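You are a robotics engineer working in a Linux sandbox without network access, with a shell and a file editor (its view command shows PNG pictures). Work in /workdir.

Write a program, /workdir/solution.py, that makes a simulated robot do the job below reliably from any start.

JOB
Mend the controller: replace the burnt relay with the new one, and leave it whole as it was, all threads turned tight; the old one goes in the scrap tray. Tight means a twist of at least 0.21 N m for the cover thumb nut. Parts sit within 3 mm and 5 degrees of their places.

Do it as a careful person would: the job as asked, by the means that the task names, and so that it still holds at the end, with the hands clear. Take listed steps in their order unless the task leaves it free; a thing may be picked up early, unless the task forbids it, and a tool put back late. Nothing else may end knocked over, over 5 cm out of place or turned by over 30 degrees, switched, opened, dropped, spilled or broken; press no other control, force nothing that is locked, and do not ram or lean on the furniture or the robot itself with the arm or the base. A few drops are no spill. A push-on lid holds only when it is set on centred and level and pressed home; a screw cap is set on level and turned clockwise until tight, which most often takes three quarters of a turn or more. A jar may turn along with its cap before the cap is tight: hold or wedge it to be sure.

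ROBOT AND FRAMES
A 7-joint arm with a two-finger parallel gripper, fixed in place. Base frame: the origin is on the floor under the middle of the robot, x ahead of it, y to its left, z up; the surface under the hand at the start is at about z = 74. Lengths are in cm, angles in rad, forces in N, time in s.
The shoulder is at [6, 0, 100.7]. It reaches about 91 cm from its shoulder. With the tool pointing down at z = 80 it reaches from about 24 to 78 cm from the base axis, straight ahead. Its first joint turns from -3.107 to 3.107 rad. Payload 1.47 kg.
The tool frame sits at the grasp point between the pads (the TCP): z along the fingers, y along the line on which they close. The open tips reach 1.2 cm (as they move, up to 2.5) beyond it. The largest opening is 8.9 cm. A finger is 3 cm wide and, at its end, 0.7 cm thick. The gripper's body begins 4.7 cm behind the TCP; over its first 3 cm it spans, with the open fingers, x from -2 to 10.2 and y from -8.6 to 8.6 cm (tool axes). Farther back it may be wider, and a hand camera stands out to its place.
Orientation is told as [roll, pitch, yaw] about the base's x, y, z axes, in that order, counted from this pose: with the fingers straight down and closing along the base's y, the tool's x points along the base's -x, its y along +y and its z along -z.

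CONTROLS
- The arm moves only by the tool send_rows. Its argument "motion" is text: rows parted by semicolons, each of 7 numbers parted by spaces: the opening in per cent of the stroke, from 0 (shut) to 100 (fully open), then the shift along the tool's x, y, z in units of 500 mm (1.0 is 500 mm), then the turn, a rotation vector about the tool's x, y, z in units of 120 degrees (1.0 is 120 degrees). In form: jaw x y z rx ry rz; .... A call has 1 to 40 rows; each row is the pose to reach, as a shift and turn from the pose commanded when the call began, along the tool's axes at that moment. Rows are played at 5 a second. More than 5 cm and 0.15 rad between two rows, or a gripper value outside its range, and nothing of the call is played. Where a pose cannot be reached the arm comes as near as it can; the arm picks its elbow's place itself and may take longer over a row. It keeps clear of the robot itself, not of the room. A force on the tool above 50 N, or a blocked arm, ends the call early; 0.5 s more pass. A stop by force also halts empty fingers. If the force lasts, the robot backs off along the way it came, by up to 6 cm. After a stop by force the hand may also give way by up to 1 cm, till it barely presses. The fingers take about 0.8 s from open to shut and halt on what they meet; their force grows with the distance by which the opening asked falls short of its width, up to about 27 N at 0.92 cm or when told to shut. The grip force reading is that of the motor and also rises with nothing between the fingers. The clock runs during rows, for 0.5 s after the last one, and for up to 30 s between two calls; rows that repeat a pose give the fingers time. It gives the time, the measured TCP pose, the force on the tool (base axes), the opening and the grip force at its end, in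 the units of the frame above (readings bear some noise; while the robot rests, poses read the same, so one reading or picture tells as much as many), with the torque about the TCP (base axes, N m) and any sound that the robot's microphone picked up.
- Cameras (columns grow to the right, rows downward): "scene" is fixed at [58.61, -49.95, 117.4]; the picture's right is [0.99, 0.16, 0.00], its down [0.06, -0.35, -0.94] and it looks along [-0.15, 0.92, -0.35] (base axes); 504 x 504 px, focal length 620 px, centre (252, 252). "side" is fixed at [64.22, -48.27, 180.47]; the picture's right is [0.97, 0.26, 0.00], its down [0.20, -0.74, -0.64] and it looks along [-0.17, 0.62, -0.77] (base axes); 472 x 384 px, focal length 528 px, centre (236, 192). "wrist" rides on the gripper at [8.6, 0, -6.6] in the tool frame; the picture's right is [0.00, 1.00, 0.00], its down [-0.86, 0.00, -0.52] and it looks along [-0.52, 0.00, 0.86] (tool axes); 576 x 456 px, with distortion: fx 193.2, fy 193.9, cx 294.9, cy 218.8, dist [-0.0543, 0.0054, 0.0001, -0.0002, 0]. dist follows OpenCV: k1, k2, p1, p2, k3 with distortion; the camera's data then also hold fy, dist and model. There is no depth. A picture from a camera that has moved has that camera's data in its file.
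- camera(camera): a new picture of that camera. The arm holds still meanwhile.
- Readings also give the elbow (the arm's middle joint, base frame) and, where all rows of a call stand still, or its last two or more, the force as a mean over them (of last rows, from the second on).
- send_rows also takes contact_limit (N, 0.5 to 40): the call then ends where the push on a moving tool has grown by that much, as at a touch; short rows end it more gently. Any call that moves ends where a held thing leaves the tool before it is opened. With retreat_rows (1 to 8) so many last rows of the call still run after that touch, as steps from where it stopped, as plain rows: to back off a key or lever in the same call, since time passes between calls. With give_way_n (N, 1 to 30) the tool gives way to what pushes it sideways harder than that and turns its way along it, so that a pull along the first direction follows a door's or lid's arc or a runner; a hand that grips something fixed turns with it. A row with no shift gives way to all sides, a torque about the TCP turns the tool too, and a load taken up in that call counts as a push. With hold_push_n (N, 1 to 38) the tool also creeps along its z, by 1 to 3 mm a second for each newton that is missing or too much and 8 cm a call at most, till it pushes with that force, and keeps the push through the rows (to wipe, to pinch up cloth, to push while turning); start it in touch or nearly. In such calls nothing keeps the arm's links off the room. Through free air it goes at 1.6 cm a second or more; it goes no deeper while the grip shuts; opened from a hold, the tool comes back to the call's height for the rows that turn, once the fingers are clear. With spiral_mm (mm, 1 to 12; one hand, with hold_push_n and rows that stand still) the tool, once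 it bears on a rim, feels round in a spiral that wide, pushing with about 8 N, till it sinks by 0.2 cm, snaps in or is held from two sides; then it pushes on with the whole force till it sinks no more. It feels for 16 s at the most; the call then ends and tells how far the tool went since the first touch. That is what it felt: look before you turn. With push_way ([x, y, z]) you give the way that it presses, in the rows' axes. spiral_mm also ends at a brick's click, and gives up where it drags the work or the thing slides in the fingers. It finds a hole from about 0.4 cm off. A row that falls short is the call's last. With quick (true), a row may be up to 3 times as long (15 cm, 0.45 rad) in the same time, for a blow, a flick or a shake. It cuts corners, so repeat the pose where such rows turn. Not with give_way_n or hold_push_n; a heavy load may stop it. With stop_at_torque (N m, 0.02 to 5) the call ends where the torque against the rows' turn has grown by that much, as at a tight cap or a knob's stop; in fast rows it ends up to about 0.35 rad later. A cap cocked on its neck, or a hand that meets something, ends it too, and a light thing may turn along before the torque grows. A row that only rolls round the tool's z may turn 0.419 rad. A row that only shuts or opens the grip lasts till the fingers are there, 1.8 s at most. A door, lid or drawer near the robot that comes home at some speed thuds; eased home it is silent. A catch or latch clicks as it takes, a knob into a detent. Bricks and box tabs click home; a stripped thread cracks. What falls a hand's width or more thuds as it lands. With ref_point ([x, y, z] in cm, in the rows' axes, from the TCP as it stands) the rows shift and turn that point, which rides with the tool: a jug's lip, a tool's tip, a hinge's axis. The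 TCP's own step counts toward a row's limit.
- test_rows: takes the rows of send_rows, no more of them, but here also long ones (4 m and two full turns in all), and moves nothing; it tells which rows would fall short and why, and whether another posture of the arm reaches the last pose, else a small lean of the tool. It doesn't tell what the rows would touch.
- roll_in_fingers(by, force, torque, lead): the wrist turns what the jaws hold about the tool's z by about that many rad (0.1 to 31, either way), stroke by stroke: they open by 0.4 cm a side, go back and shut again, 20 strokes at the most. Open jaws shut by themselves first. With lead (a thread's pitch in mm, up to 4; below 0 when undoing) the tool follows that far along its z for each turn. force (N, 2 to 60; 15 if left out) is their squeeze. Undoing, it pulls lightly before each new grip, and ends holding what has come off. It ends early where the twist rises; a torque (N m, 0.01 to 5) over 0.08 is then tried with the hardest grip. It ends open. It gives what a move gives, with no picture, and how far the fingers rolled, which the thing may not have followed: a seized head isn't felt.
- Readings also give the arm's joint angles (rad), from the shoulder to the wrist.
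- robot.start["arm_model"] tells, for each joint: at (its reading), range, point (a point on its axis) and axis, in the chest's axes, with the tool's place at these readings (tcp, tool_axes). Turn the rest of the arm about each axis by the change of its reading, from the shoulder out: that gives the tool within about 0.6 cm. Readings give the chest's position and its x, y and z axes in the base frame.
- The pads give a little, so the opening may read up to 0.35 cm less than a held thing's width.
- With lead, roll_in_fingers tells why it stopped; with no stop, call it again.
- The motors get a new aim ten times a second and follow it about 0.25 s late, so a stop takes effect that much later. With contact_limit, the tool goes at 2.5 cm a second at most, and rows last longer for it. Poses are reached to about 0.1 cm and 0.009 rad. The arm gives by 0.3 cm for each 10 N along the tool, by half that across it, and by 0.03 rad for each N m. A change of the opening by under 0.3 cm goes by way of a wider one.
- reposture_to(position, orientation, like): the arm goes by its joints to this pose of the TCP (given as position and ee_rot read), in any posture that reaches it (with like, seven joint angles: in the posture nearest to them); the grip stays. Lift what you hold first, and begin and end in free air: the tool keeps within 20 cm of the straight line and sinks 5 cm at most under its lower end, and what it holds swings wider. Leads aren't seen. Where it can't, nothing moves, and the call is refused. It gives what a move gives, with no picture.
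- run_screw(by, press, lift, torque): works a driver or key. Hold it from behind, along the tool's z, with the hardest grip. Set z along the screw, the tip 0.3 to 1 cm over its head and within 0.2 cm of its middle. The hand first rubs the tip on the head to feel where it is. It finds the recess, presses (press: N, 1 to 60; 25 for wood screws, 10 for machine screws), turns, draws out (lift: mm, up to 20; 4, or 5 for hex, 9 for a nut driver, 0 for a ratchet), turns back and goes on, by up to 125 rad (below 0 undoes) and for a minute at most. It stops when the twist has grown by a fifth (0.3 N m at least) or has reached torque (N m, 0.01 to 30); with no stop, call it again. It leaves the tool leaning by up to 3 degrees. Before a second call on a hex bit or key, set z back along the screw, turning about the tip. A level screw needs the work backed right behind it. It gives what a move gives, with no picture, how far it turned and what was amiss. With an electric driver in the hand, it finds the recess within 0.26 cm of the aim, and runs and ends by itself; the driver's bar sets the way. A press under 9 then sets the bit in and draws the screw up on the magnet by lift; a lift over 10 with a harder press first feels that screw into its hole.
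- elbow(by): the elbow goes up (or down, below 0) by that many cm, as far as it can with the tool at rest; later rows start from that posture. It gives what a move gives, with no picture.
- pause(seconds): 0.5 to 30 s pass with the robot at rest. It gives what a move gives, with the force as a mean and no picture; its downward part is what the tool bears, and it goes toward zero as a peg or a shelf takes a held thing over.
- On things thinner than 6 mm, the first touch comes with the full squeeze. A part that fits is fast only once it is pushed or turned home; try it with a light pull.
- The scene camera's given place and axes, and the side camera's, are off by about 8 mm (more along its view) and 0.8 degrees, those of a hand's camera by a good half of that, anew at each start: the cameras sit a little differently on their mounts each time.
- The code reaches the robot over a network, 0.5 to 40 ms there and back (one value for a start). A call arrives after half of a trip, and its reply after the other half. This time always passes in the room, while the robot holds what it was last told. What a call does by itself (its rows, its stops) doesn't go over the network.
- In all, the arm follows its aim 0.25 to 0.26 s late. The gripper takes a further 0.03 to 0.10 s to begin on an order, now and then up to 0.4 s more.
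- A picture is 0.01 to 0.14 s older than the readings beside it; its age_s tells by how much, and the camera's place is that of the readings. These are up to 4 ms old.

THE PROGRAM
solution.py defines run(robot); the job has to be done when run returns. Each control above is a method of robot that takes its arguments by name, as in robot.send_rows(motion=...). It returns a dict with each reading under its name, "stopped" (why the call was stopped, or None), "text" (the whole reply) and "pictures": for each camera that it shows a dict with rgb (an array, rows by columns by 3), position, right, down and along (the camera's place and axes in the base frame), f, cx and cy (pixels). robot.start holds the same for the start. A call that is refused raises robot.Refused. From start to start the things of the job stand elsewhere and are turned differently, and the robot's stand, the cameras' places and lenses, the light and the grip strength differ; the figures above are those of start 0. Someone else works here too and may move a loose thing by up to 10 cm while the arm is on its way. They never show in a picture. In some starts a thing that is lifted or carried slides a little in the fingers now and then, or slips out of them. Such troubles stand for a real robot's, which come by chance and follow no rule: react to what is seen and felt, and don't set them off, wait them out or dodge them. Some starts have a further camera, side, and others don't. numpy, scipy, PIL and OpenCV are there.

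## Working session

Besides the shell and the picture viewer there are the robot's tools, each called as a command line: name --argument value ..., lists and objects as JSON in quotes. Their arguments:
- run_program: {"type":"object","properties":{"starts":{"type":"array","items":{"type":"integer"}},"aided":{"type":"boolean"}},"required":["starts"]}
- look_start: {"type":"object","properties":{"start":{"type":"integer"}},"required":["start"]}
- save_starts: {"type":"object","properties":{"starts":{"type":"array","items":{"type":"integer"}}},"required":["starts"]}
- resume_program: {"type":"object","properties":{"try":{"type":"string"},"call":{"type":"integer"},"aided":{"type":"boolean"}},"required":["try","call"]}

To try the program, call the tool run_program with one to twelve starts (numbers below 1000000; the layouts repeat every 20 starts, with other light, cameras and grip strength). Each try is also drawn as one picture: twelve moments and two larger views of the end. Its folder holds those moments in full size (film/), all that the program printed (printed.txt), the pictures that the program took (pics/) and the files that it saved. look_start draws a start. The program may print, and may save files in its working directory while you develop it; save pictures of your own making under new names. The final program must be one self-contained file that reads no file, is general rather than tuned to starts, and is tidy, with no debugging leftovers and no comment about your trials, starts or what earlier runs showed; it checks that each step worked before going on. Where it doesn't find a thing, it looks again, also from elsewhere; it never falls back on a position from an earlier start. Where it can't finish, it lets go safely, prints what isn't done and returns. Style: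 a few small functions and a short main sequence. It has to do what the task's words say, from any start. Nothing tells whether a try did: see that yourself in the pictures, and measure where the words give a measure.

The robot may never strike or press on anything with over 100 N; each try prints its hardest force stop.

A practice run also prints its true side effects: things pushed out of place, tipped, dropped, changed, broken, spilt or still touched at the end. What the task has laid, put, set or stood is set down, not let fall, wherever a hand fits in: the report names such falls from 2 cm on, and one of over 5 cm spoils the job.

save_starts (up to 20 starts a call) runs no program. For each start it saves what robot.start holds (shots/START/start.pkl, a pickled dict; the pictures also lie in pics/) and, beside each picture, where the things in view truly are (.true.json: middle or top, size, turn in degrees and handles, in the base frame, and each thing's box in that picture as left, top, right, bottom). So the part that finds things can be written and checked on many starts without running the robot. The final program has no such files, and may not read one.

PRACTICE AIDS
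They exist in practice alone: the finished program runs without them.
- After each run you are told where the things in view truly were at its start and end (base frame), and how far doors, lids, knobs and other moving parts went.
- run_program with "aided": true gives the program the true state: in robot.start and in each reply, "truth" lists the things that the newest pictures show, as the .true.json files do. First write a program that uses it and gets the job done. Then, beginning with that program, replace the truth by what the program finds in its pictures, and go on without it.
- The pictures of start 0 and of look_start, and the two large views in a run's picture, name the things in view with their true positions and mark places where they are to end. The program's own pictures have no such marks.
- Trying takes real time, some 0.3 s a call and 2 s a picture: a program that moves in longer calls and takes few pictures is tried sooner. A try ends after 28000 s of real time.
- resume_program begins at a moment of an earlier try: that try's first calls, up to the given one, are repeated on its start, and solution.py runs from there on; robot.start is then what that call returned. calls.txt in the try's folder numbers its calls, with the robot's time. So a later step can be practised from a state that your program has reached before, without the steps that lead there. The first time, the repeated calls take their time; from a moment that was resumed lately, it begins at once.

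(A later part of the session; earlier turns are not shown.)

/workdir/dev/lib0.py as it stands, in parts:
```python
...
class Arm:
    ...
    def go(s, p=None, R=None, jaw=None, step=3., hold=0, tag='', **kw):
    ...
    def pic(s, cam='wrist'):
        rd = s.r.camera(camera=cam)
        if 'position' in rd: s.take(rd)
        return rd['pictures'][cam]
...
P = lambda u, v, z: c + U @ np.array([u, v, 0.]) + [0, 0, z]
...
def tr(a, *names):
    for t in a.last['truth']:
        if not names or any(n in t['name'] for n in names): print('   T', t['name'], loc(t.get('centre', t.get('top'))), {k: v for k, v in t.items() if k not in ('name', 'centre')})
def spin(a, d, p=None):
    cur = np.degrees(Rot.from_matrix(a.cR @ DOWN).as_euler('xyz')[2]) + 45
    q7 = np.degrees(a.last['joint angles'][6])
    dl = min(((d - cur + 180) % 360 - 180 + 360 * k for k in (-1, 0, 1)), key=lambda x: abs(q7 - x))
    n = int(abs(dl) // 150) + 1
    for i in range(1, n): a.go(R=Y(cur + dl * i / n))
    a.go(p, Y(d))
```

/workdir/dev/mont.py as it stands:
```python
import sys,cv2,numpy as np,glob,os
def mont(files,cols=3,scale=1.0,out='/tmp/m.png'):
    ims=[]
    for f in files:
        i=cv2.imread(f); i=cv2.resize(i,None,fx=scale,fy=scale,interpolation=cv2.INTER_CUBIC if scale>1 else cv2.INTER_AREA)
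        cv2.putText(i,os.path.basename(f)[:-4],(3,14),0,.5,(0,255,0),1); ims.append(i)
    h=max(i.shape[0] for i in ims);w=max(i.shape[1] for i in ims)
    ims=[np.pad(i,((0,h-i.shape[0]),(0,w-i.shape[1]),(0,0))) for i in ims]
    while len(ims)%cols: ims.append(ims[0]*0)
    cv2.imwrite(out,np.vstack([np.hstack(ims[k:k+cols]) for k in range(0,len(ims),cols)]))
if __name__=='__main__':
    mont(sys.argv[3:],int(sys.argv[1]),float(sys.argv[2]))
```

resume_program --try "003_start0" --call 22 --aided true

```text
start 0: the program ran to its end; ended at 416 s after 53 calls; force stops 0; side effects: none; picture: runs/005_start0/film.png
truly, at the start (base frame, cm): controller cover middle [44.3, 38.9, 82.7], turned -45.0 degrees; relay middle [68.5, 7.8, 76.5], turned 57.0 degrees; cover thumb nut middle [36.6, 46.5, 82.4], turned -45.0 degrees; cover thumb nut middle [51.9, 31.3, 82.4], turned -45.0 degrees; scrap tray top [66.2, 25.5, 74.4], turned -45.0 degrees; kiln controller middle [44.3, 38.9, 78.2], turned -45.0 degrees
truly, at the end (base frame, cm): keeper bar middle [44.3, 38.9, 80.7], turned -45.0 degrees; controller cover middle [23.2, 60.2, 75.3], turned -45.0 degrees; relay middle [39.9, 43.3, 77.8], turned -45.0 degrees; relay middle [68.5, 7.8, 76.5], turned 57.0 degrees; relay middle [48.6, 34.5, 77.8], turned -45.0 degrees; cover thumb nut middle [26.5, 35.5, 74.7], turned 120.0 degrees; cover thumb nut middle [33.7, 28.2, 74.7], turned -150.0 degrees; burnt relay middle [44.3, 38.9, 77.8], turned -45.0 degrees; scrap tray top [66.2, 25.5, 74.4], turned -45.0 degrees; kiln controller middle [44.3, 38.9, 78.2], turned -45.0 degrees; leaflet middle [56.8, 59.6, 87.3], turned -41.0 degrees; spares holder middle [54.9, 16.3, 75.1],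 turned -45.0 degrees; scrap tray middle [66.2, 25.5, 75.5], turned -45.0 degrees
he tool changed by as much as was aske
[] t=405.1 p=[-29.875   0.092  77.   ] r=[0.001, -0.002, -0.789] F=[1.0, -0.8, 0.7] M=[0.01, -0.02, 0.0] w=3.97 g=0.0 q=[0.922, 0.829, 0.485, 1.511, -0.452, 0.913, -0.801] stop=
     >> ['mean force: [0.14, -0.03, -0.41]']
[] t=407.1 p=[-29.995  -0.085  95.14 ] r=[0.001, 0.0, -0.789] F=[0.6, -0.4, -1.0] M=[0.02, 0.02, 0.01] w=3.97 g=0.0 q=[0.902, 0.618, 0.572, 1.321, -0.333, 1.297, -0.873] stop=
[] t=409.8 p=[-0.085  0.028 91.82 ] r=[-0.005, 0.006, -0.785] F=[0.6, 0.4, 0.1] M=[0.01, 0.0, 0.02] w=8.89 g=0.0 q=[0.346, 0.337, 0.506, 1.799, -0.18, 1.058, -1.44] stop=
   T keeper bar [ 0.021  0.021 80.7  ] {'size': [23.8, 2.2, 0.8], 'yaw': -45.0, 'tilt': 0, 'foot_top_z': [80.3, 81.1]}
   T controller cover [-29.96    0.163  75.3  ] {'size': [26.0, 16.0, 2.7], 'yaw': -45.0, 'tilt': 0, 'foot_top_z': [74.0, 76.7]}
   T relay [-6.201  0.021 77.8  ] {'size': [2.8, 3.4, 5.0], 'yaw': -45.0, 'tilt': 0, 'foot_top_z': [75.3, 80.3]}
   T relay [39.124 -4.858 76.5  ] {'size': [2.8, 3.4, 5.0], 'yaw': 57.0, 'tilt': 0, 'foot_top_z': [74.0, 79.0]}
   T relay [ 6.173 -0.049 77.8  ] {'size': [2.8, 3.4, 5.0], 'yaw': -45.0, 'tilt': 0, 'foot_top_z': [75.3, 80.3]}
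   T cover thumb nut [-10.161 -14.969  74.7  ] {'size': [2.8, 2.8, 1.4], 'yaw': 120.0, 'tilt': 0, 'foot_top_z': [74.0, 75.4]}
   T cover thumb nut [  0.092 -15.04   74.7  ] {'size': [2.8, 2.8, 1.4], 'yaw': -150.0, 'tilt': 0, 'foot_top_z': [74.0, 75.4]}
   T burnt relay [ 0.021  0.021 77.8  ] {'size': [2.8, 3.4, 5.0], 'yaw': -45.0, 'tilt': 0, 'foot_top_z': [75.3, 80.3]}
   T scrap tray [24.982  6.032 74.4  ] {'top': [66.2, 25.5, 74.4], 'size': [10.8, 8.8], 'yaw': -45.0}
   T kiln controller [ 0.021  0.021 78.2  ] {'size': [26.0, 16.0, 8.4], 'yaw': -45.0, 'tilt': 0, 'foot_top_z': [74.0, 82.4]}
   T leaflet [-5.777 23.497 87.3  ] {'size': [42.0, 19.3, 26.5], 'yaw': -41.0, 'tilt': 0, 'foot_top_z': [74.0, 100.5]}
   T spares holder [23.497 -8.464 75.1  ] {'size': [6.0, 6.0, 2.2], 'yaw': -45.0, 'tilt': 0, 'foot_top_z': [74.0, 76.2]}
   T scrap tray [24.982  6.032 75.5  ] {'size': [12.0, 10.0, 3.0], 'yaw': -45.0, 'tilt': 0, 'foot_top_z': [74.0, 77.0]}
[] t=412.8 p=[-0.057 -3.069 89.98 ] r=[-0.002, -0.005, -2.358] F=[0.4, -0.3, 0.4] M=[0.0, -0.01, 0.02] w=8.89 g=0.1 q=[0.492, 0.234, 0.323, 1.963, -0.087, 0.963, 0.072] stop=
[] t=415.8 p=[-0.007 -0.021 92.02 ] r=[0.004, -0.003, 2.354] F=[0.2, 0.4, 0.0] M=[0.0, -0.01, 0.01] w=8.89 g=0.1 q=[0.66, 0.297, 0.148, 1.803, -0.045, 1.047, 1.611] stop=
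```

```bash
cd /workdir/runs/005_start0; cut -c1-240 printed.txt | head -70; ls pics | grep png
```

```text
[] t=184.5 p=[-10.783  -0.092  89.75 ] r=[-0.01, 0.004, 1.141] F=[0.1, -0.9, -0.7] M=[-0.01, 0.01, 0.01] w=2.73 g=26.6 q=[0.18, 0.562, 0.981, 1.763, -0.529, 1.107, -2.944] stop=
[] t=187.6 p=[-10.847  -0.057  89.81 ] r=[0.005, 0.0, -0.607] F=[-0.2, -0.8, -0.9] M=[0.02, 0.03, -0.03] w=2.73 g=27.0 q=[0.407, 0.431, 0.675, 1.785, -0.309, 1.03, -1.339] stop=
[] t=190.8 p=[-10.833  -0.057  89.7  ] r=[-0.004, 0.0, -2.351] F=[-0.7, 0.1, -0.2] M=[0.01, 0.0, 0.01] w=2.73 g=27.0 q=[0.641, 0.379, 0.398, 1.787, -0.166, 1.007, 0.309] stop=
[elbow] t=191.6 p=[-10.833  -0.057  89.69 ] r=[-0.004, 0.0, -2.351] F=[1.0, -0.2, -0.1] M=[0.01, 0.0, 0.0] w=2.73 g=26.9 q=[0.639, 0.379, 0.398, 1.787, -0.168, 1.007, 0.311] stop=
     >> ['out of reach, approached as far as the arm can: row 1']
[] t=193.9 p=[-10.161 -14.913  89.24 ] r=[-0.002, 0.0, -2.351] F=[0.3, 1.1, 0.3] M=[0.02, 0.0, 0.0] w=2.73 g=26.5 q=[0.593, -0.106, 0.447, 2.377, 0.065, 0.86, 0.206] stop=
[] t=195.3 p=[-10.006 -14.927  78.75 ] r=[-0.002, 0.0, -2.351] F=[0.3, 0.9, -0.5] M=[0.02, -0.03, -0.03] w=2.73 g=26.5 q=[0.595, 0.155, 0.436, 2.466, -0.124, 0.536, 0.342] stop=
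[] t=197.4 p=[-10.112 -14.977  76.92 ] r=[-0.002, 0.0, -2.351] F=[0.0, -0.1, 0.7] M=[0.04, -0.01, -0.02] w=2.73 g=26.9 q=[0.611, 0.211, 0.415, 2.47, -0.178, 0.483, 0.384] stop=stopped in row 8: the force on the tool changed by as much as wa
[] t=199.1 p=[-10.027 -15.047  76.93 ] r=[-0.004, 0.0, -2.351] F=[0.0, 0.1, 0.3] M=[0.03, -0.04, 0.0] w=4.24 g=0.1 q=[0.609, 0.209, 0.415, 2.473, -0.176, 0.483, 0.382] stop=
     >> ['mean force: [0.25, -0.32, -0.19]']
[] t=200.6 p=[ -9.963 -15.083  89.83 ] r=[-0.004, 0.002, -2.351] F=[0.1, 0.4, 0.5] M=[-0.04, 0.03, 0.01] w=4.24 g=0.0 q=[0.574, -0.127, 0.461, 2.377, 0.077, 0.878, 0.192] stop=
   T cover thumb nut [-10.161 -14.969  74.7  ] {'size': [2.8, 2.8, 1.4], 'yaw': 120.0, 'tilt': 0, 'foot_top_z': [74.0, 75.4]}
   T cover thumb nut [10.769  0.021 82.4  ] {'size': [2.8, 2.8, 1.4], 'yaw': -45.0, 'tilt': 0, 'foot_top_z': [81.7, 83.1]}
[] t=203.6 p=[11.038 -0.064 90.   ] r=[0.004, 0.002, 2.355] F=[0.2, 0.2, 0.2] M=[0.06, 0.02, 0.03] w=4.24 g=0.1 q=[0.421, 0.353, 0.197, 1.787, -0.082, 1.011, 1.436] stop=
[] t=204.5 p=[11.01   0.007 84.3  ] r=[0.002, 0.002, 2.356] F=[0.2, 0.1, 0.9] M=[0.02, -0.05, 0.0] w=4.24 g=0.2 q=[0.429, 0.431, 0.185, 1.848, -0.103, 0.873, 1.45] stop=
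[roll_in_fingers] t=269.3 p=[10.798 -0.049 84.47 ] r=[0.007, -0.002, 0.775] F=[0.3, 0.4, -0.1] M=[-0.03, 0.03, 0.0] w=4.24 g=0.1 q=[-0.154, 0.604, 0.874, 1.827, -0.546, 0.972, -2.964] stop=
     >> ['mean force: [-0.15, -0.04, -0.28]', 'fingers rolled: -17.279', 'strokes: 6']
[roll_in_fingers] t=342.1 p=[10.79   0.014 84.77 ] r=[-0.004, 0.01, 0.784] F=[-0.2, 0.8, -0.5] M=[-0.01, 0.0, 0.03] w=4.13 g=0.1 q=[-0.11, 0.585, 0.831, 1.812, -0.518, 0.986, -2.986] stop=
     >> ['mean force: [-0.15, 0.28, 0.14]', 'fingers rolled: -15.708', 'strokes: 6']
[roll_in_fingers] t=372.1 p=[10.776 -0.014 85.4  ] r=[-0.009, 0.011, 0.782] F=[-0.3, -0.4, -0.8] M=[-0.03, -0.03, 0.02] w=2.71 g=26.9 q=[-0.103, 0.567, 0.824, 1.812, -0.503, 0.995, -2.991] stop=it has come off its thread and is still held
     >> ['fingers rolled: -6.283', 'strokes: 3']
[] t=373.1 p=[10.868  0.021 90.28 ] r=[-0.009, 0.013, 0.782] F=[1.3, 0.1, -1.2] M=[-0.03, 0.04, 0.0] w=2.71 g=26.3 q=[-0.133, 0.501, 0.873, 1.756, -0.438, 1.1, -3.037] stop=
[] t=376.0 p=[10.783 -0.078 90.36 ] r=[0.0, 0.0, -0.784] F=[0.1, 0.2, -0.9] M=[0.0, 0.03, -0.04] w=2.71 g=26.9 q=[0.07, 0.401, 0.607, 1.782, -0.262, 1.038, -1.585] stop=
[] t=378.9 p=[10.819  0.    90.4  ] r=[-0.002, 0.002, -2.355] F=[-0.2, -0.8, -0.3] M=[0.02, 0.02, 0.04] w=2.69 g=27.2 q=[0.278, 0.361, 0.365, 1.785, -0.147, 1.021, -0.091] stop=
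[] t=380.8 p=[  0.049 -14.984  89.97 ] r=[0.0, 0.002, -2.353] F=[0.0, 0.0, -0.1] M=[0.01, -0.01, 0.0] w=2.69 g=26.9 q=[0.33, -0.175, 0.457, 2.417, 0.101, 0.883, -0.073] stop=
[] t=382.1 p=[  0.007 -15.111  78.66 ] r=[-0.001, 0.002, -2.351] F=[-0.3, -0.2, 0.0] M=[-0.03, 0.01, 0.01] w=2.69 g=27.3 q=[0.323, 0.113, 0.463, 2.524, -0.101, 0.517, 0.08] stop=
[] t=384.5 p=[ -0.007 -14.998  76.5  ] r=[-0.001, 0.002, -2.351] F=[0.0, 0.8, 0.3] M=[0.0, -0.04, -0.03] w=2.69 g=27.5 q=[0.34, 0.188, 0.433, 2.522, -0.178, 0.454, 0.136] stop=stopped in row 9: the force on the tool changed by as much as wa
[] t=385.4 p=[ -0.014 -15.005  76.5  ] r=[-0.001, 0.002, -2.351] F=[-0.3, -0.1, 0.1] M=[0.0, 0.0, -0.03] w=4.2 g=0.0 q=[0.34, 0.188, 0.433, 2.522, -0.178, 0.454, 0.136] stop=
     >> ['mean force: [-0.01, 0.09, 0.05]']
[] t=387.2 p=[ -0.12  -15.026  92.04 ] r=[-0.001, 0.002, -2.351] F=[0.5, 0.7, 0.0] M=[-0.01, 0.01, 0.01] w=4.2 g=0.0 q=[0.326, -0.213, 0.457, 2.384, 0.117, 0.949, -0.084] stop=
   T cover thumb nut [-10.161 -14.969  74.7  ] {'size': [2.8, 2.8, 1.4], 'yaw': 120.0, 'tilt': 0, 'foot_top_z': [74.0, 75.4]}
   T cover thumb nut [  0.092 -15.04   74.7  ] {'size': [2.8, 2.8, 1.4], 'yaw': -150.0, 'tilt': 0, 'foot_top_z': [74.0, 75.4]}
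[] t=390.2 p=[-0.    -0.028 92.01 ] r=[0.002, -0.002, -0.789] F=[0.5, 0.9, -0.9] M=[0.01, 0.02, -0.04] w=3.96 g=0.0 q=[0.347, 0.326, 0.503, 1.806, -0.182, 1.052, -1.435] stop=
[] t=391.3 p=[-0.014  0.156 84.43 ] r=[0.003, -0.002, -0.792] F=[0.4, 0.8, 0.0] M=[0.0, 0.03, -0.01] w=3.96 g=0.0 q=[0.37, 0.438, 0.469, 1.887, -0.255, 0.874, -1.382] stop=
[] t=392.5 p=[-0.     0.071 84.37 ] r=[0.001, -0.002, -0.789] F=[-0.9, 0.6, -0.4] M=[-0.08, 0.07, 0.09] w=1.61 g=27.0 q=[0.37, 0.438, 0.469, 1.888, -0.255, 0.874, -1.384] stop=
     >> ['mean force: [-0.47, -0.37, 0.05]']
[pause] t=394.0 p=[-0.     0.057 84.37 ] r=[0.0, -0.002, -0.789] F=[-0.5, -0.5, -0.4] M=[0.03, 0.06, 0.05] w=1.61 g=26.7 q=[0.37, 0.438, 0.469, 1.887, -0.255, 0.874, -1.386] stop=
     >> ['mean force: [-0.47, -0.09, -0.01]']
[] t=395.1 p=[ 0.035 -0.021 85.88 ] r=[0.0, -0.002, -0.789] F=[0.7, -0.4, -3.2] M=[0.01, -0.02, 0.0] w=1.61 g=27.0 q=[0.361, 0.41, 0.48, 1.878, -0.237, 0.908, -1.398] stop=
[] t=396.0 p=[ 0.17  -0.028 90.01 ] r=[0.0, -0.002, -0.789] F=[0.4, -0.1, -3.7] M=[0.01, -0.02, 0.0] w=1.61 g=27.1 q=[0.346, 0.353, 0.501, 1.833, -0.199, 1.005, -1.426] stop=
[pause] t=397.6 p=[ 0.156 -0.028 89.98 ] r=[0.0, -0.002, -0.789] F=[0.1, 0.3, -3.8] M=[0.0, 0.01, 0.01] w=1.61 g=27.1 q=[0.346, 0.353, 0.499, 1.834, -0.199, 1.004, -1.426] stop=
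     >> ['mean force: [0.25, -0.08, -3.53]']
   T keeper bar [ 0.021  0.021 80.7  ] {'size': [23.8, 2.2, 0.8], 'yaw': -45.0, 'tilt': 0, 'foot_top_z': [80.3, 81.1]}
   T controller cover [ 0.163  0.021 88.3  ] {'size': [26.0, 16.0, 2.7], 'yaw': -45.0, 'tilt': 0, 'foot_top_z': [87.0, 89.7]}
   T relay [39.124 -4.858 76.5  ] {'size': [2.8, 3.4, 5.0], 'yaw': 57.0, 'tilt': 0, 'foot_top_z': [74.0, 79.0]}
   T cover thumb nut [-10.161 -14.969  74.7  ] {'size': [2.8, 2.8, 1.4], 'yaw': 120.0, 'tilt': 0, 'foot_top_z': [74.0, 75.4]}
   T cover thumb nut [  0.092 -15.04   74.7  ] {'size': [2.8, 2.8, 1.4], 'yaw': -150.0, 'tilt': 0, 'foot_top_z': [74.0, 75.4]}
   T scrap tray [24.982  6.032 74.4  ] {'top': [66.2, 25.5, 74.4], 'size': [10.8, 8.8], 'yaw': -45.0}
   T kiln controller [ 0.021  0.021 78.2  ] {'size': [26.0, 16.0, 8.4], 'yaw': -45.0, 'tilt': 0, 'foot_top_z': [74.0, 82.4]}
   T leaflet [-5.777 23.497 87.3  ] {'size': [42.0, 19.3, 26.5], 'yaw': -41.0, 'tilt': 0, 'foot_top_z': [74.0, 100.5]}
   T spares holder [23.497 -8.464 75.1  ] {'size': [6.0, 6.0, 2.2], 'yaw': -45.0, 'tilt': 0, 'foot_top_z': [74.0, 76.2]}
   T scrap tray [24.982  6.032 75.5  ] {'size': [12.0, 10.0, 3.0], 'yaw': -45.0, 'tilt': 0, 'foot_top_z': [74.0, 77.0]}
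[] t=400.3 p=[-29.967   0.141  89.93 ] r=[0.0, -0.002, -0.789] F=[0.3, 0.1, -3.9] M=[-0.02, -0.02, -0.02] w=1.61 g=27.0 q=[0.897, 0.661, 0.555, 1.405, -0.36, 1.178, -0.857] stop=
[] t=401.6 p=[-29.995   0.255  78.96 ] r=[0.001, -0.002, -0.789] F=[-0.4, -0.4, -3.3] M=[0.02, -0.02, 0.03] w=1.61 g=26.9 q=[0.918, 0.801, 0.497, 1.499, -0.438, 0.951, -0.81] stop=
[] t=404.0 p=[-29.918   0.148  76.99 ] r=[0.001, -0.002, -0.789] F=[0.6, -0.6, -2.4] M=[-0.01, 0.02, 0.02] w=1.61 g=26.8 q=[0.923, 0.831, 0.483, 1.508, -0.452, 0.915, -0.801] stop=stopped in row 9: the force on the tool changed by as much a
[] t=405.1 p=[-29.875   0.092  77.   ] r=[0.001, -0.002, -0.789] F=[1.0, -0.8, 0.7] M=[0.01, -0.02, 0.0] w=3.97 g=0.0 q=[0.922, 0.829, 0.485, 1.511, -0.452, 0.913, -0.801] stop=
     >> ['mean force: [0.14, -0.03, -0.41]']
[] t=407.1 p=[-29.995  -0.085  95.14 ] r=[0.001, 0.0, -0.789] F=[0.6, -0.4, -1.0] M=[0.02, 0.02, 0.01] w=3.97 g=0.0 q=[0.902, 0.618, 0.572, 1.321, -0.333, 1.297, -0.873] stop=
[] t=409.8 p=[-0.085  0.028 91.82 ] r=[-0.005, 0.006, -0.785] F=[0.6, 0.4, 0.1] M=[0.01, 0.0, 0.02] w=8.89 g=0.0 q=[0.346, 0.337, 0.506, 1.799, -0.18, 1.058, -1.44] stop=
   T keeper bar [ 0.021  0.021 80.7  ] {'size': [23.8, 2.2, 0.8], 'yaw': -45.0, 'tilt': 0, 'foot_top_z': [80.3, 81.1]}
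   T controller cover [-29.96    0.163  75.3  ] {'size': [26.0, 16.0, 2.7], 'yaw': -45.0, 'tilt': 0, 'foot_top_z': [74.0, 76.7]}
   T relay [-6.201  0.021 77.8  ] {'size': [2.8, 3.4, 5.0], 'yaw': -45.0, 'tilt': 0, 'foot_top_z': [75.3, 80.3]}
   T relay [39.124 -4.858 76.5  ] {'size': [2.8, 3.4, 5.0], 'yaw': 57.0, 'tilt': 0, 'foot_top_z': [74.0, 79.0]}
   T relay [ 6.173 -0.049 77.8  ] {'size': [2.8, 3.4, 5.0], 'yaw': -45.0, 'tilt': 0, 'foot_top_z': [75.3, 80.3]}
   T cover thumb nut [-10.161 -14.969  74.7  ] {'size': [2.8, 2.8, 1.4], 'yaw': 120.0, 'tilt': 0, 'foot_top_z': [74.0, 75.4]}
   T cover thumb nut [  0.092 -15.04   74.7  ] {'size': [2.8, 2.8, 1.4], 'yaw': -150.0, 'tilt': 0, 'foot_top_z': [74.0, 75.4]}
   T burnt relay [ 0.021  0.021 77.8  ] {'size': [2.8, 3.4, 5.0], 'yaw': -45.0, 'tilt': 0, 'foot_top_z': [75.3, 80.3]}
   T scrap tray [24.982  6.032 74.4  ] {'top': [66.2, 25.5, 74.4], 'size': [10.8, 8.8], 'yaw': -45.0}
   T kiln controller [ 0.021  0.021 78.2  ] {'size': [26.0, 16.0, 8.4], 'yaw': -45.0, 'tilt': 0, 'foot_top_z': [74.0, 82.4]}
   T leaflet [-5.777 23.497 87.3  ] {'size': [42.0, 19.3, 26.5], 'yaw': -41.0, 'tilt': 0, 'foot_top_z': [74.0, 100.5]}
034_wrist.png
041_wrist.png
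054_wrist.png
060_wrist.png
062_wrist.png
064_wrist.png
068_wrist.png
072_wrist.png
073_scene.png
077_wrist.png
080_wrist.png
082_wrist.png
084_wrist.png
085_side.png
086_scene.png
088_wrist.png
```

```bash
cd /workdir/dev; python3 mont.py 3 1.1 ../runs/005_start0/pics/0{34,54,60,68,72,77,82,84,88}_wrist.png; cp /tmp/m.png /tmp/m1.png; python3 - <<'E'
import cv2,numpy as np
a=cv2.imread('../runs/005_start0/pics/084_wrist.png')[60:290,90:490]
b=cv2.imread('../runs/005_start0/pics/085_side.png')[120:240,170:370]
cv2.imwrite('/tmp/m.png',np.vstack([cv2.resize(a,None,fx=3.5,fy=3.5,interpolation=cv2.INTER_CUBIC),cv2.resize(b,None,fx=7,fy=7,interpolation=cv2.INTER_CUBIC)]))
E
```

```text
(no output)
```

View /tmp/m1.png

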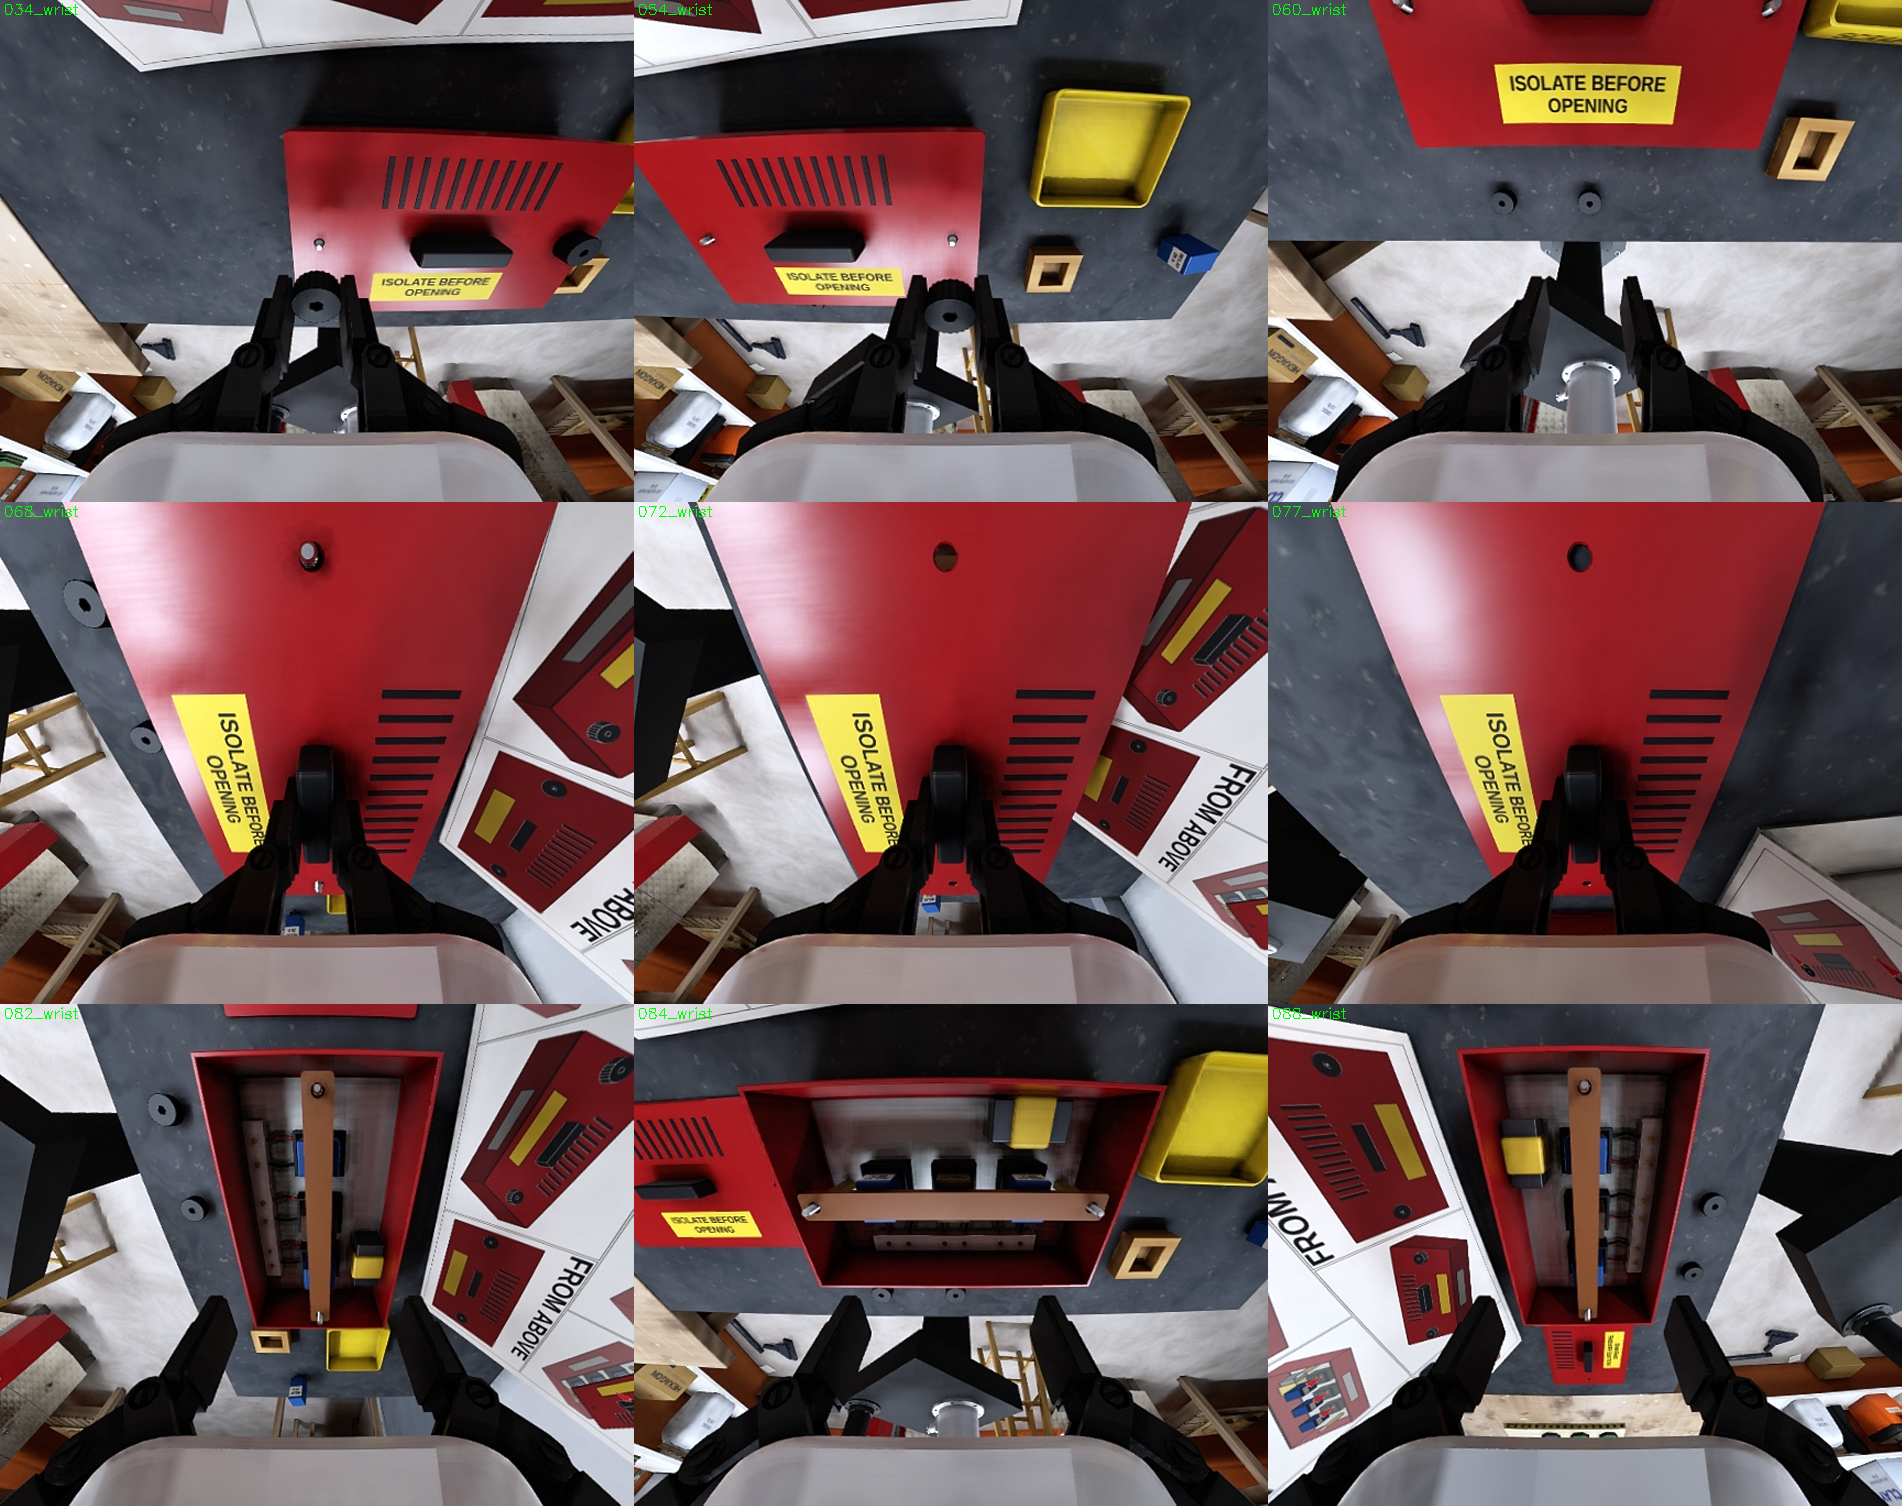

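View /tmp/m.png

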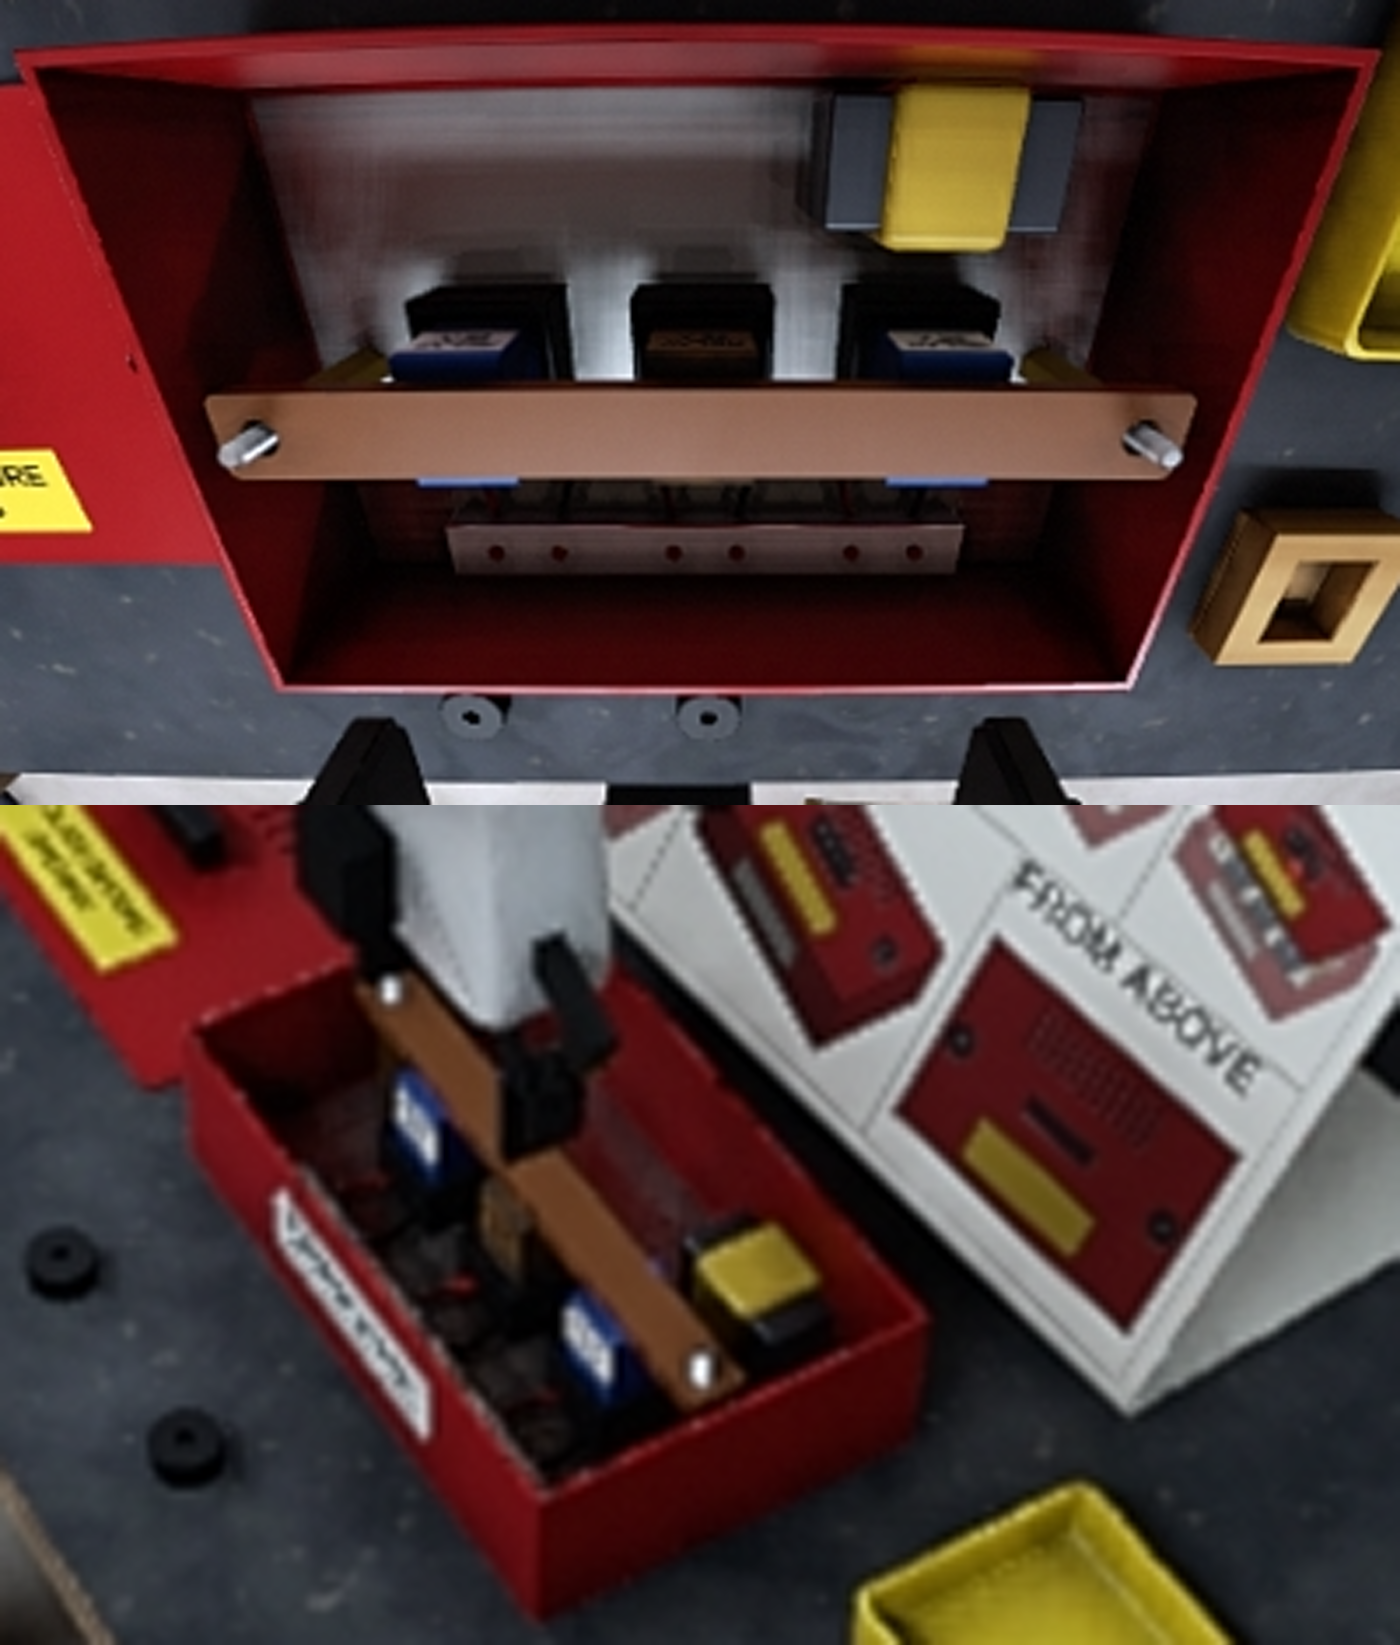

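```bash
cd /workdir/dev; tail -3 ../runs/005_start0/calls.txt; cat > e4.py <<'E'
def run(robot):
    a = Arm(robot)
    spin(a, 0, P(0, 0, 90)); a.go(P(0, 0, 84), jaw=3.4)
    a.go(P(0, 0, 82), step=.3, contact_limit=3)
    a.go(P(0, 0, 82.9)); a.go(jaw=0); a.pic()
    a.go(P(0, 0, 86), step=.6, contact_limit=10); a.go(P(0, 0, 89), hold=4); a.pic(); tr(a, 'bar')
    a.go(P(-30, -14, 89)); a.go(P(-30, -14, 78))
    a.go(P(-30, -14, 75), step=.3, contact_limit=3); a.go(jaw=3.6); a.go(P(-30, -14, 90)); a.pic(); tr(a, 'bar')
    a.go(P(0, 0, 90), jaw=5); a.pic()
    a.go(P(0, 0, 80.2)); a.pic(); a.go(jaw=0); a.pic()
    for z in (80.5, 80.8, 81.1, 81.5, 82): a.go(P(0, 0, z), hold=2)
    a.go(P(0, 0, 90), hold=3); a.pic(); a.pic('scene'); tr(a, 'relay')
    a.go(P(25, 6, 90)); a.pic('scene'); a.go(P(25, 6, 81)); a.go(P(25, 6, 77), step=.3, contact_limit=3); a.go(jaw=5); a.go(P(25, 6, 90)); a.pic(); tr(a, 'burnt')
    a.go(P(7, 0, 85), jaw=8.9); a.pic()
    spin(a, -90, P(0, -6, 87)); a.pic()
    spin(a, -78, P(39.1, -4.86, 88)); a.pic(); tr(a, 'relay')
E
cat lib0.py e4.py > ../solution.py
```

```text
73 412.8 s camera
74 415.8 s send_rows
75 415.8 s camera
```

resume_program --try "005_start0" --call 75 --aided true

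```text
start 0: the program ran to its end; ended at 465 s after 43 calls; force stops 0; side effects: none; picture: runs/006_start0/film.png
truly, at the start (base frame, cm): controller cover middle [44.3, 38.9, 82.7], turned -45.0 degrees; relay middle [68.5, 7.8, 76.5], turned 57.0 degrees; cover thumb nut middle [36.6, 46.5, 82.4], turned -45.0 degrees; cover thumb nut middle [51.9, 31.3, 82.4], turned -45.0 degrees; scrap tray top [66.2, 25.5, 74.4], turned -45.0 degrees; kiln controller middle [44.3, 38.9, 78.2], turned -45.0 degrees
truly, at the end (base frame, cm): keeper bar middle [13.1, 50.1, 74.4], turned -45.0 degrees; controller cover middle [4.5, 71.0, 75.8], turned -94.0 degrees; relay middle [39.9, 43.3, 77.8], turned -45.0 degrees; relay middle [68.5, 7.8, 76.5], turned 57.0 degrees; relay middle [48.6, 34.5, 77.8], turned -45.0 degrees; cover thumb nut middle [26.6, 35.4, 74.7], turned 120.0 degrees; cover thumb nut middle [33.7, 28.1, 74.7], turned -150.0 degrees; burnt relay middle [66.5, 25.6, 76.9], turned -45.0 degrees; scrap tray top [66.2, 25.5, 74.4], turned -45.0 degrees; spares holder middle [54.9, 16.3, 75.1], turned -45.0 degrees; scrap tray middle [66.2, 25.5, 75.5], turned -45.0 degrees; kiln controller middle [44.3, 38.9, 78.2], turned -45.0 degrees
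{'size': [2.8, 3.4, 5.0], 'yaw': -45.0, 'tilt': 0, 'foot_top_z': [75.3, 80.3]}
   T relay [39.124 -4.858 76.5  ] {'size': [2.8, 3.4, 5.0], 'yaw': 57.0, 'tilt': 0, 'foot_top_z': [74.0, 79.0]}
   T relay [ 6.173 -0.049 77.8  ] {'size': [2.8, 3.4, 5.0], 'yaw': -45.0, 'tilt': 0, 'foot_top_z': [75.3, 80.3]}
   T burnt relay [ 0.021  0.163 87.6  ] {'size': [2.8, 3.4, 5.0], 'yaw': -45.0, 'tilt': 0, 'foot_top_z': [85.0, 90.1]}
[] t=451.2 p=[24.819  6.265 90.02 ] r=[0.002, 0.0, -0.783] F=[-0.6, 0.1, 0.0] M=[-0.04, -0.01, -0.01] w=3.4 g=27.0 q=[0.136, 0.752, 0.424, 1.211, -0.3, 1.237, -1.803] stop=
[] t=452.5 p=[25.003  6.265 80.96 ] r=[0.002, -0.002, -0.785] F=[1.0, -0.3, -1.4] M=[-0.02, 0.0, -0.01] w=3.4 g=26.8 q=[0.136, 0.846, 0.394, 1.314, -0.34, 1.044, -1.777] stop=
[] t=454.5 p=[24.911  6.314 79.42 ] r=[0.002, -0.002, -0.785] F=[-0.7, 0.1, 1.1] M=[-0.03, 0.02, 0.01] w=3.4 g=26.6 q=[0.14, 0.871, 0.387, 1.319, -0.347, 1.016, -1.772] stop=stopped in row 7: the force on the tool changed by as much as was aske
[] t=455.4 p=[24.918  6.307 79.42 ] r=[0.002, -0.002, -0.785] F=[-0.4, -0.2, 0.1] M=[0.0, 0.0, 0.0] w=4.99 g=0.0 q=[0.14, 0.871, 0.387, 1.319, -0.347, 1.016, -1.772] stop=
     >> ['mean force: [0.02, 0.28, 0.23]']
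[] t=456.7 p=[24.876  5.968 90.18 ] r=[0.002, 0.0, -0.784] F=[-0.3, 1.0, -0.6] M=[0.0, 0.0, 0.01] w=4.99 g=0.1 q=[0.129, 0.738, 0.426, 1.23, -0.298, 1.232, -1.803] stop=
   T burnt relay [25.124  6.314 76.9  ] {'size': [2.8, 3.4, 5.0], 'yaw': -45.0, 'tilt': 0, 'foot_top_z': [74.4, 79.4]}
[] t=458.8 p=[ 6.739 -0.021 85.11 ] r=[0.003, -0.002, -0.785] F=[-0.7, 0.3, -0.7] M=[0.01, -0.02, -0.01] w=8.89 g=0.0 q=[0.209, 0.442, 0.517, 1.871, -0.276, 0.897, -1.501] stop=
[] t=461.8 p=[ 0.007 -6.046 87.15 ] r=[-0.003, 0.0, -2.358] F=[0.9, 0.0, 0.2] M=[0.02, -0.01, -0.01] w=8.89 g=0.0 q=[0.428, 0.182, 0.377, 2.126, -0.084, 0.85, 0.072] stop=
[] t=465.1 p=[38.912 -4.83  88.2  ] r=[0.002, 0.002, -2.145] F=[0.2, 0.5, -0.4] M=[-0.03, 0.0, 0.01] w=8.89 g=0.1 q=[0.003, 0.621, 0.166, 1.428, -0.106, 1.1, -0.808] stop=
   T relay [-6.201  0.021 77.8  ] {'size': [2.8, 3.4, 5.0], 'yaw': -45.0, 'tilt': 0, 'foot_top_z': [75.3, 80.3]}
   T relay [39.124 -4.858 76.5  ] {'size': [2.8, 3.4, 5.0], 'yaw': 57.0, 'tilt': 0, 'foot_top_z': [74.0, 79.0]}
   T relay [ 6.173 -0.049 77.8  ] {'size': [2.8, 3.4, 5.0], 'yaw': -45.0, 'tilt': 0, 'foot_top_z': [75.3, 80.3]}
   T burnt relay [25.124  6.314 76.9  ] {'size': [2.8, 3.4, 5.0], 'yaw': -45.0, 'tilt': 0, 'foot_top_z': [74.4, 79.4]}
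```

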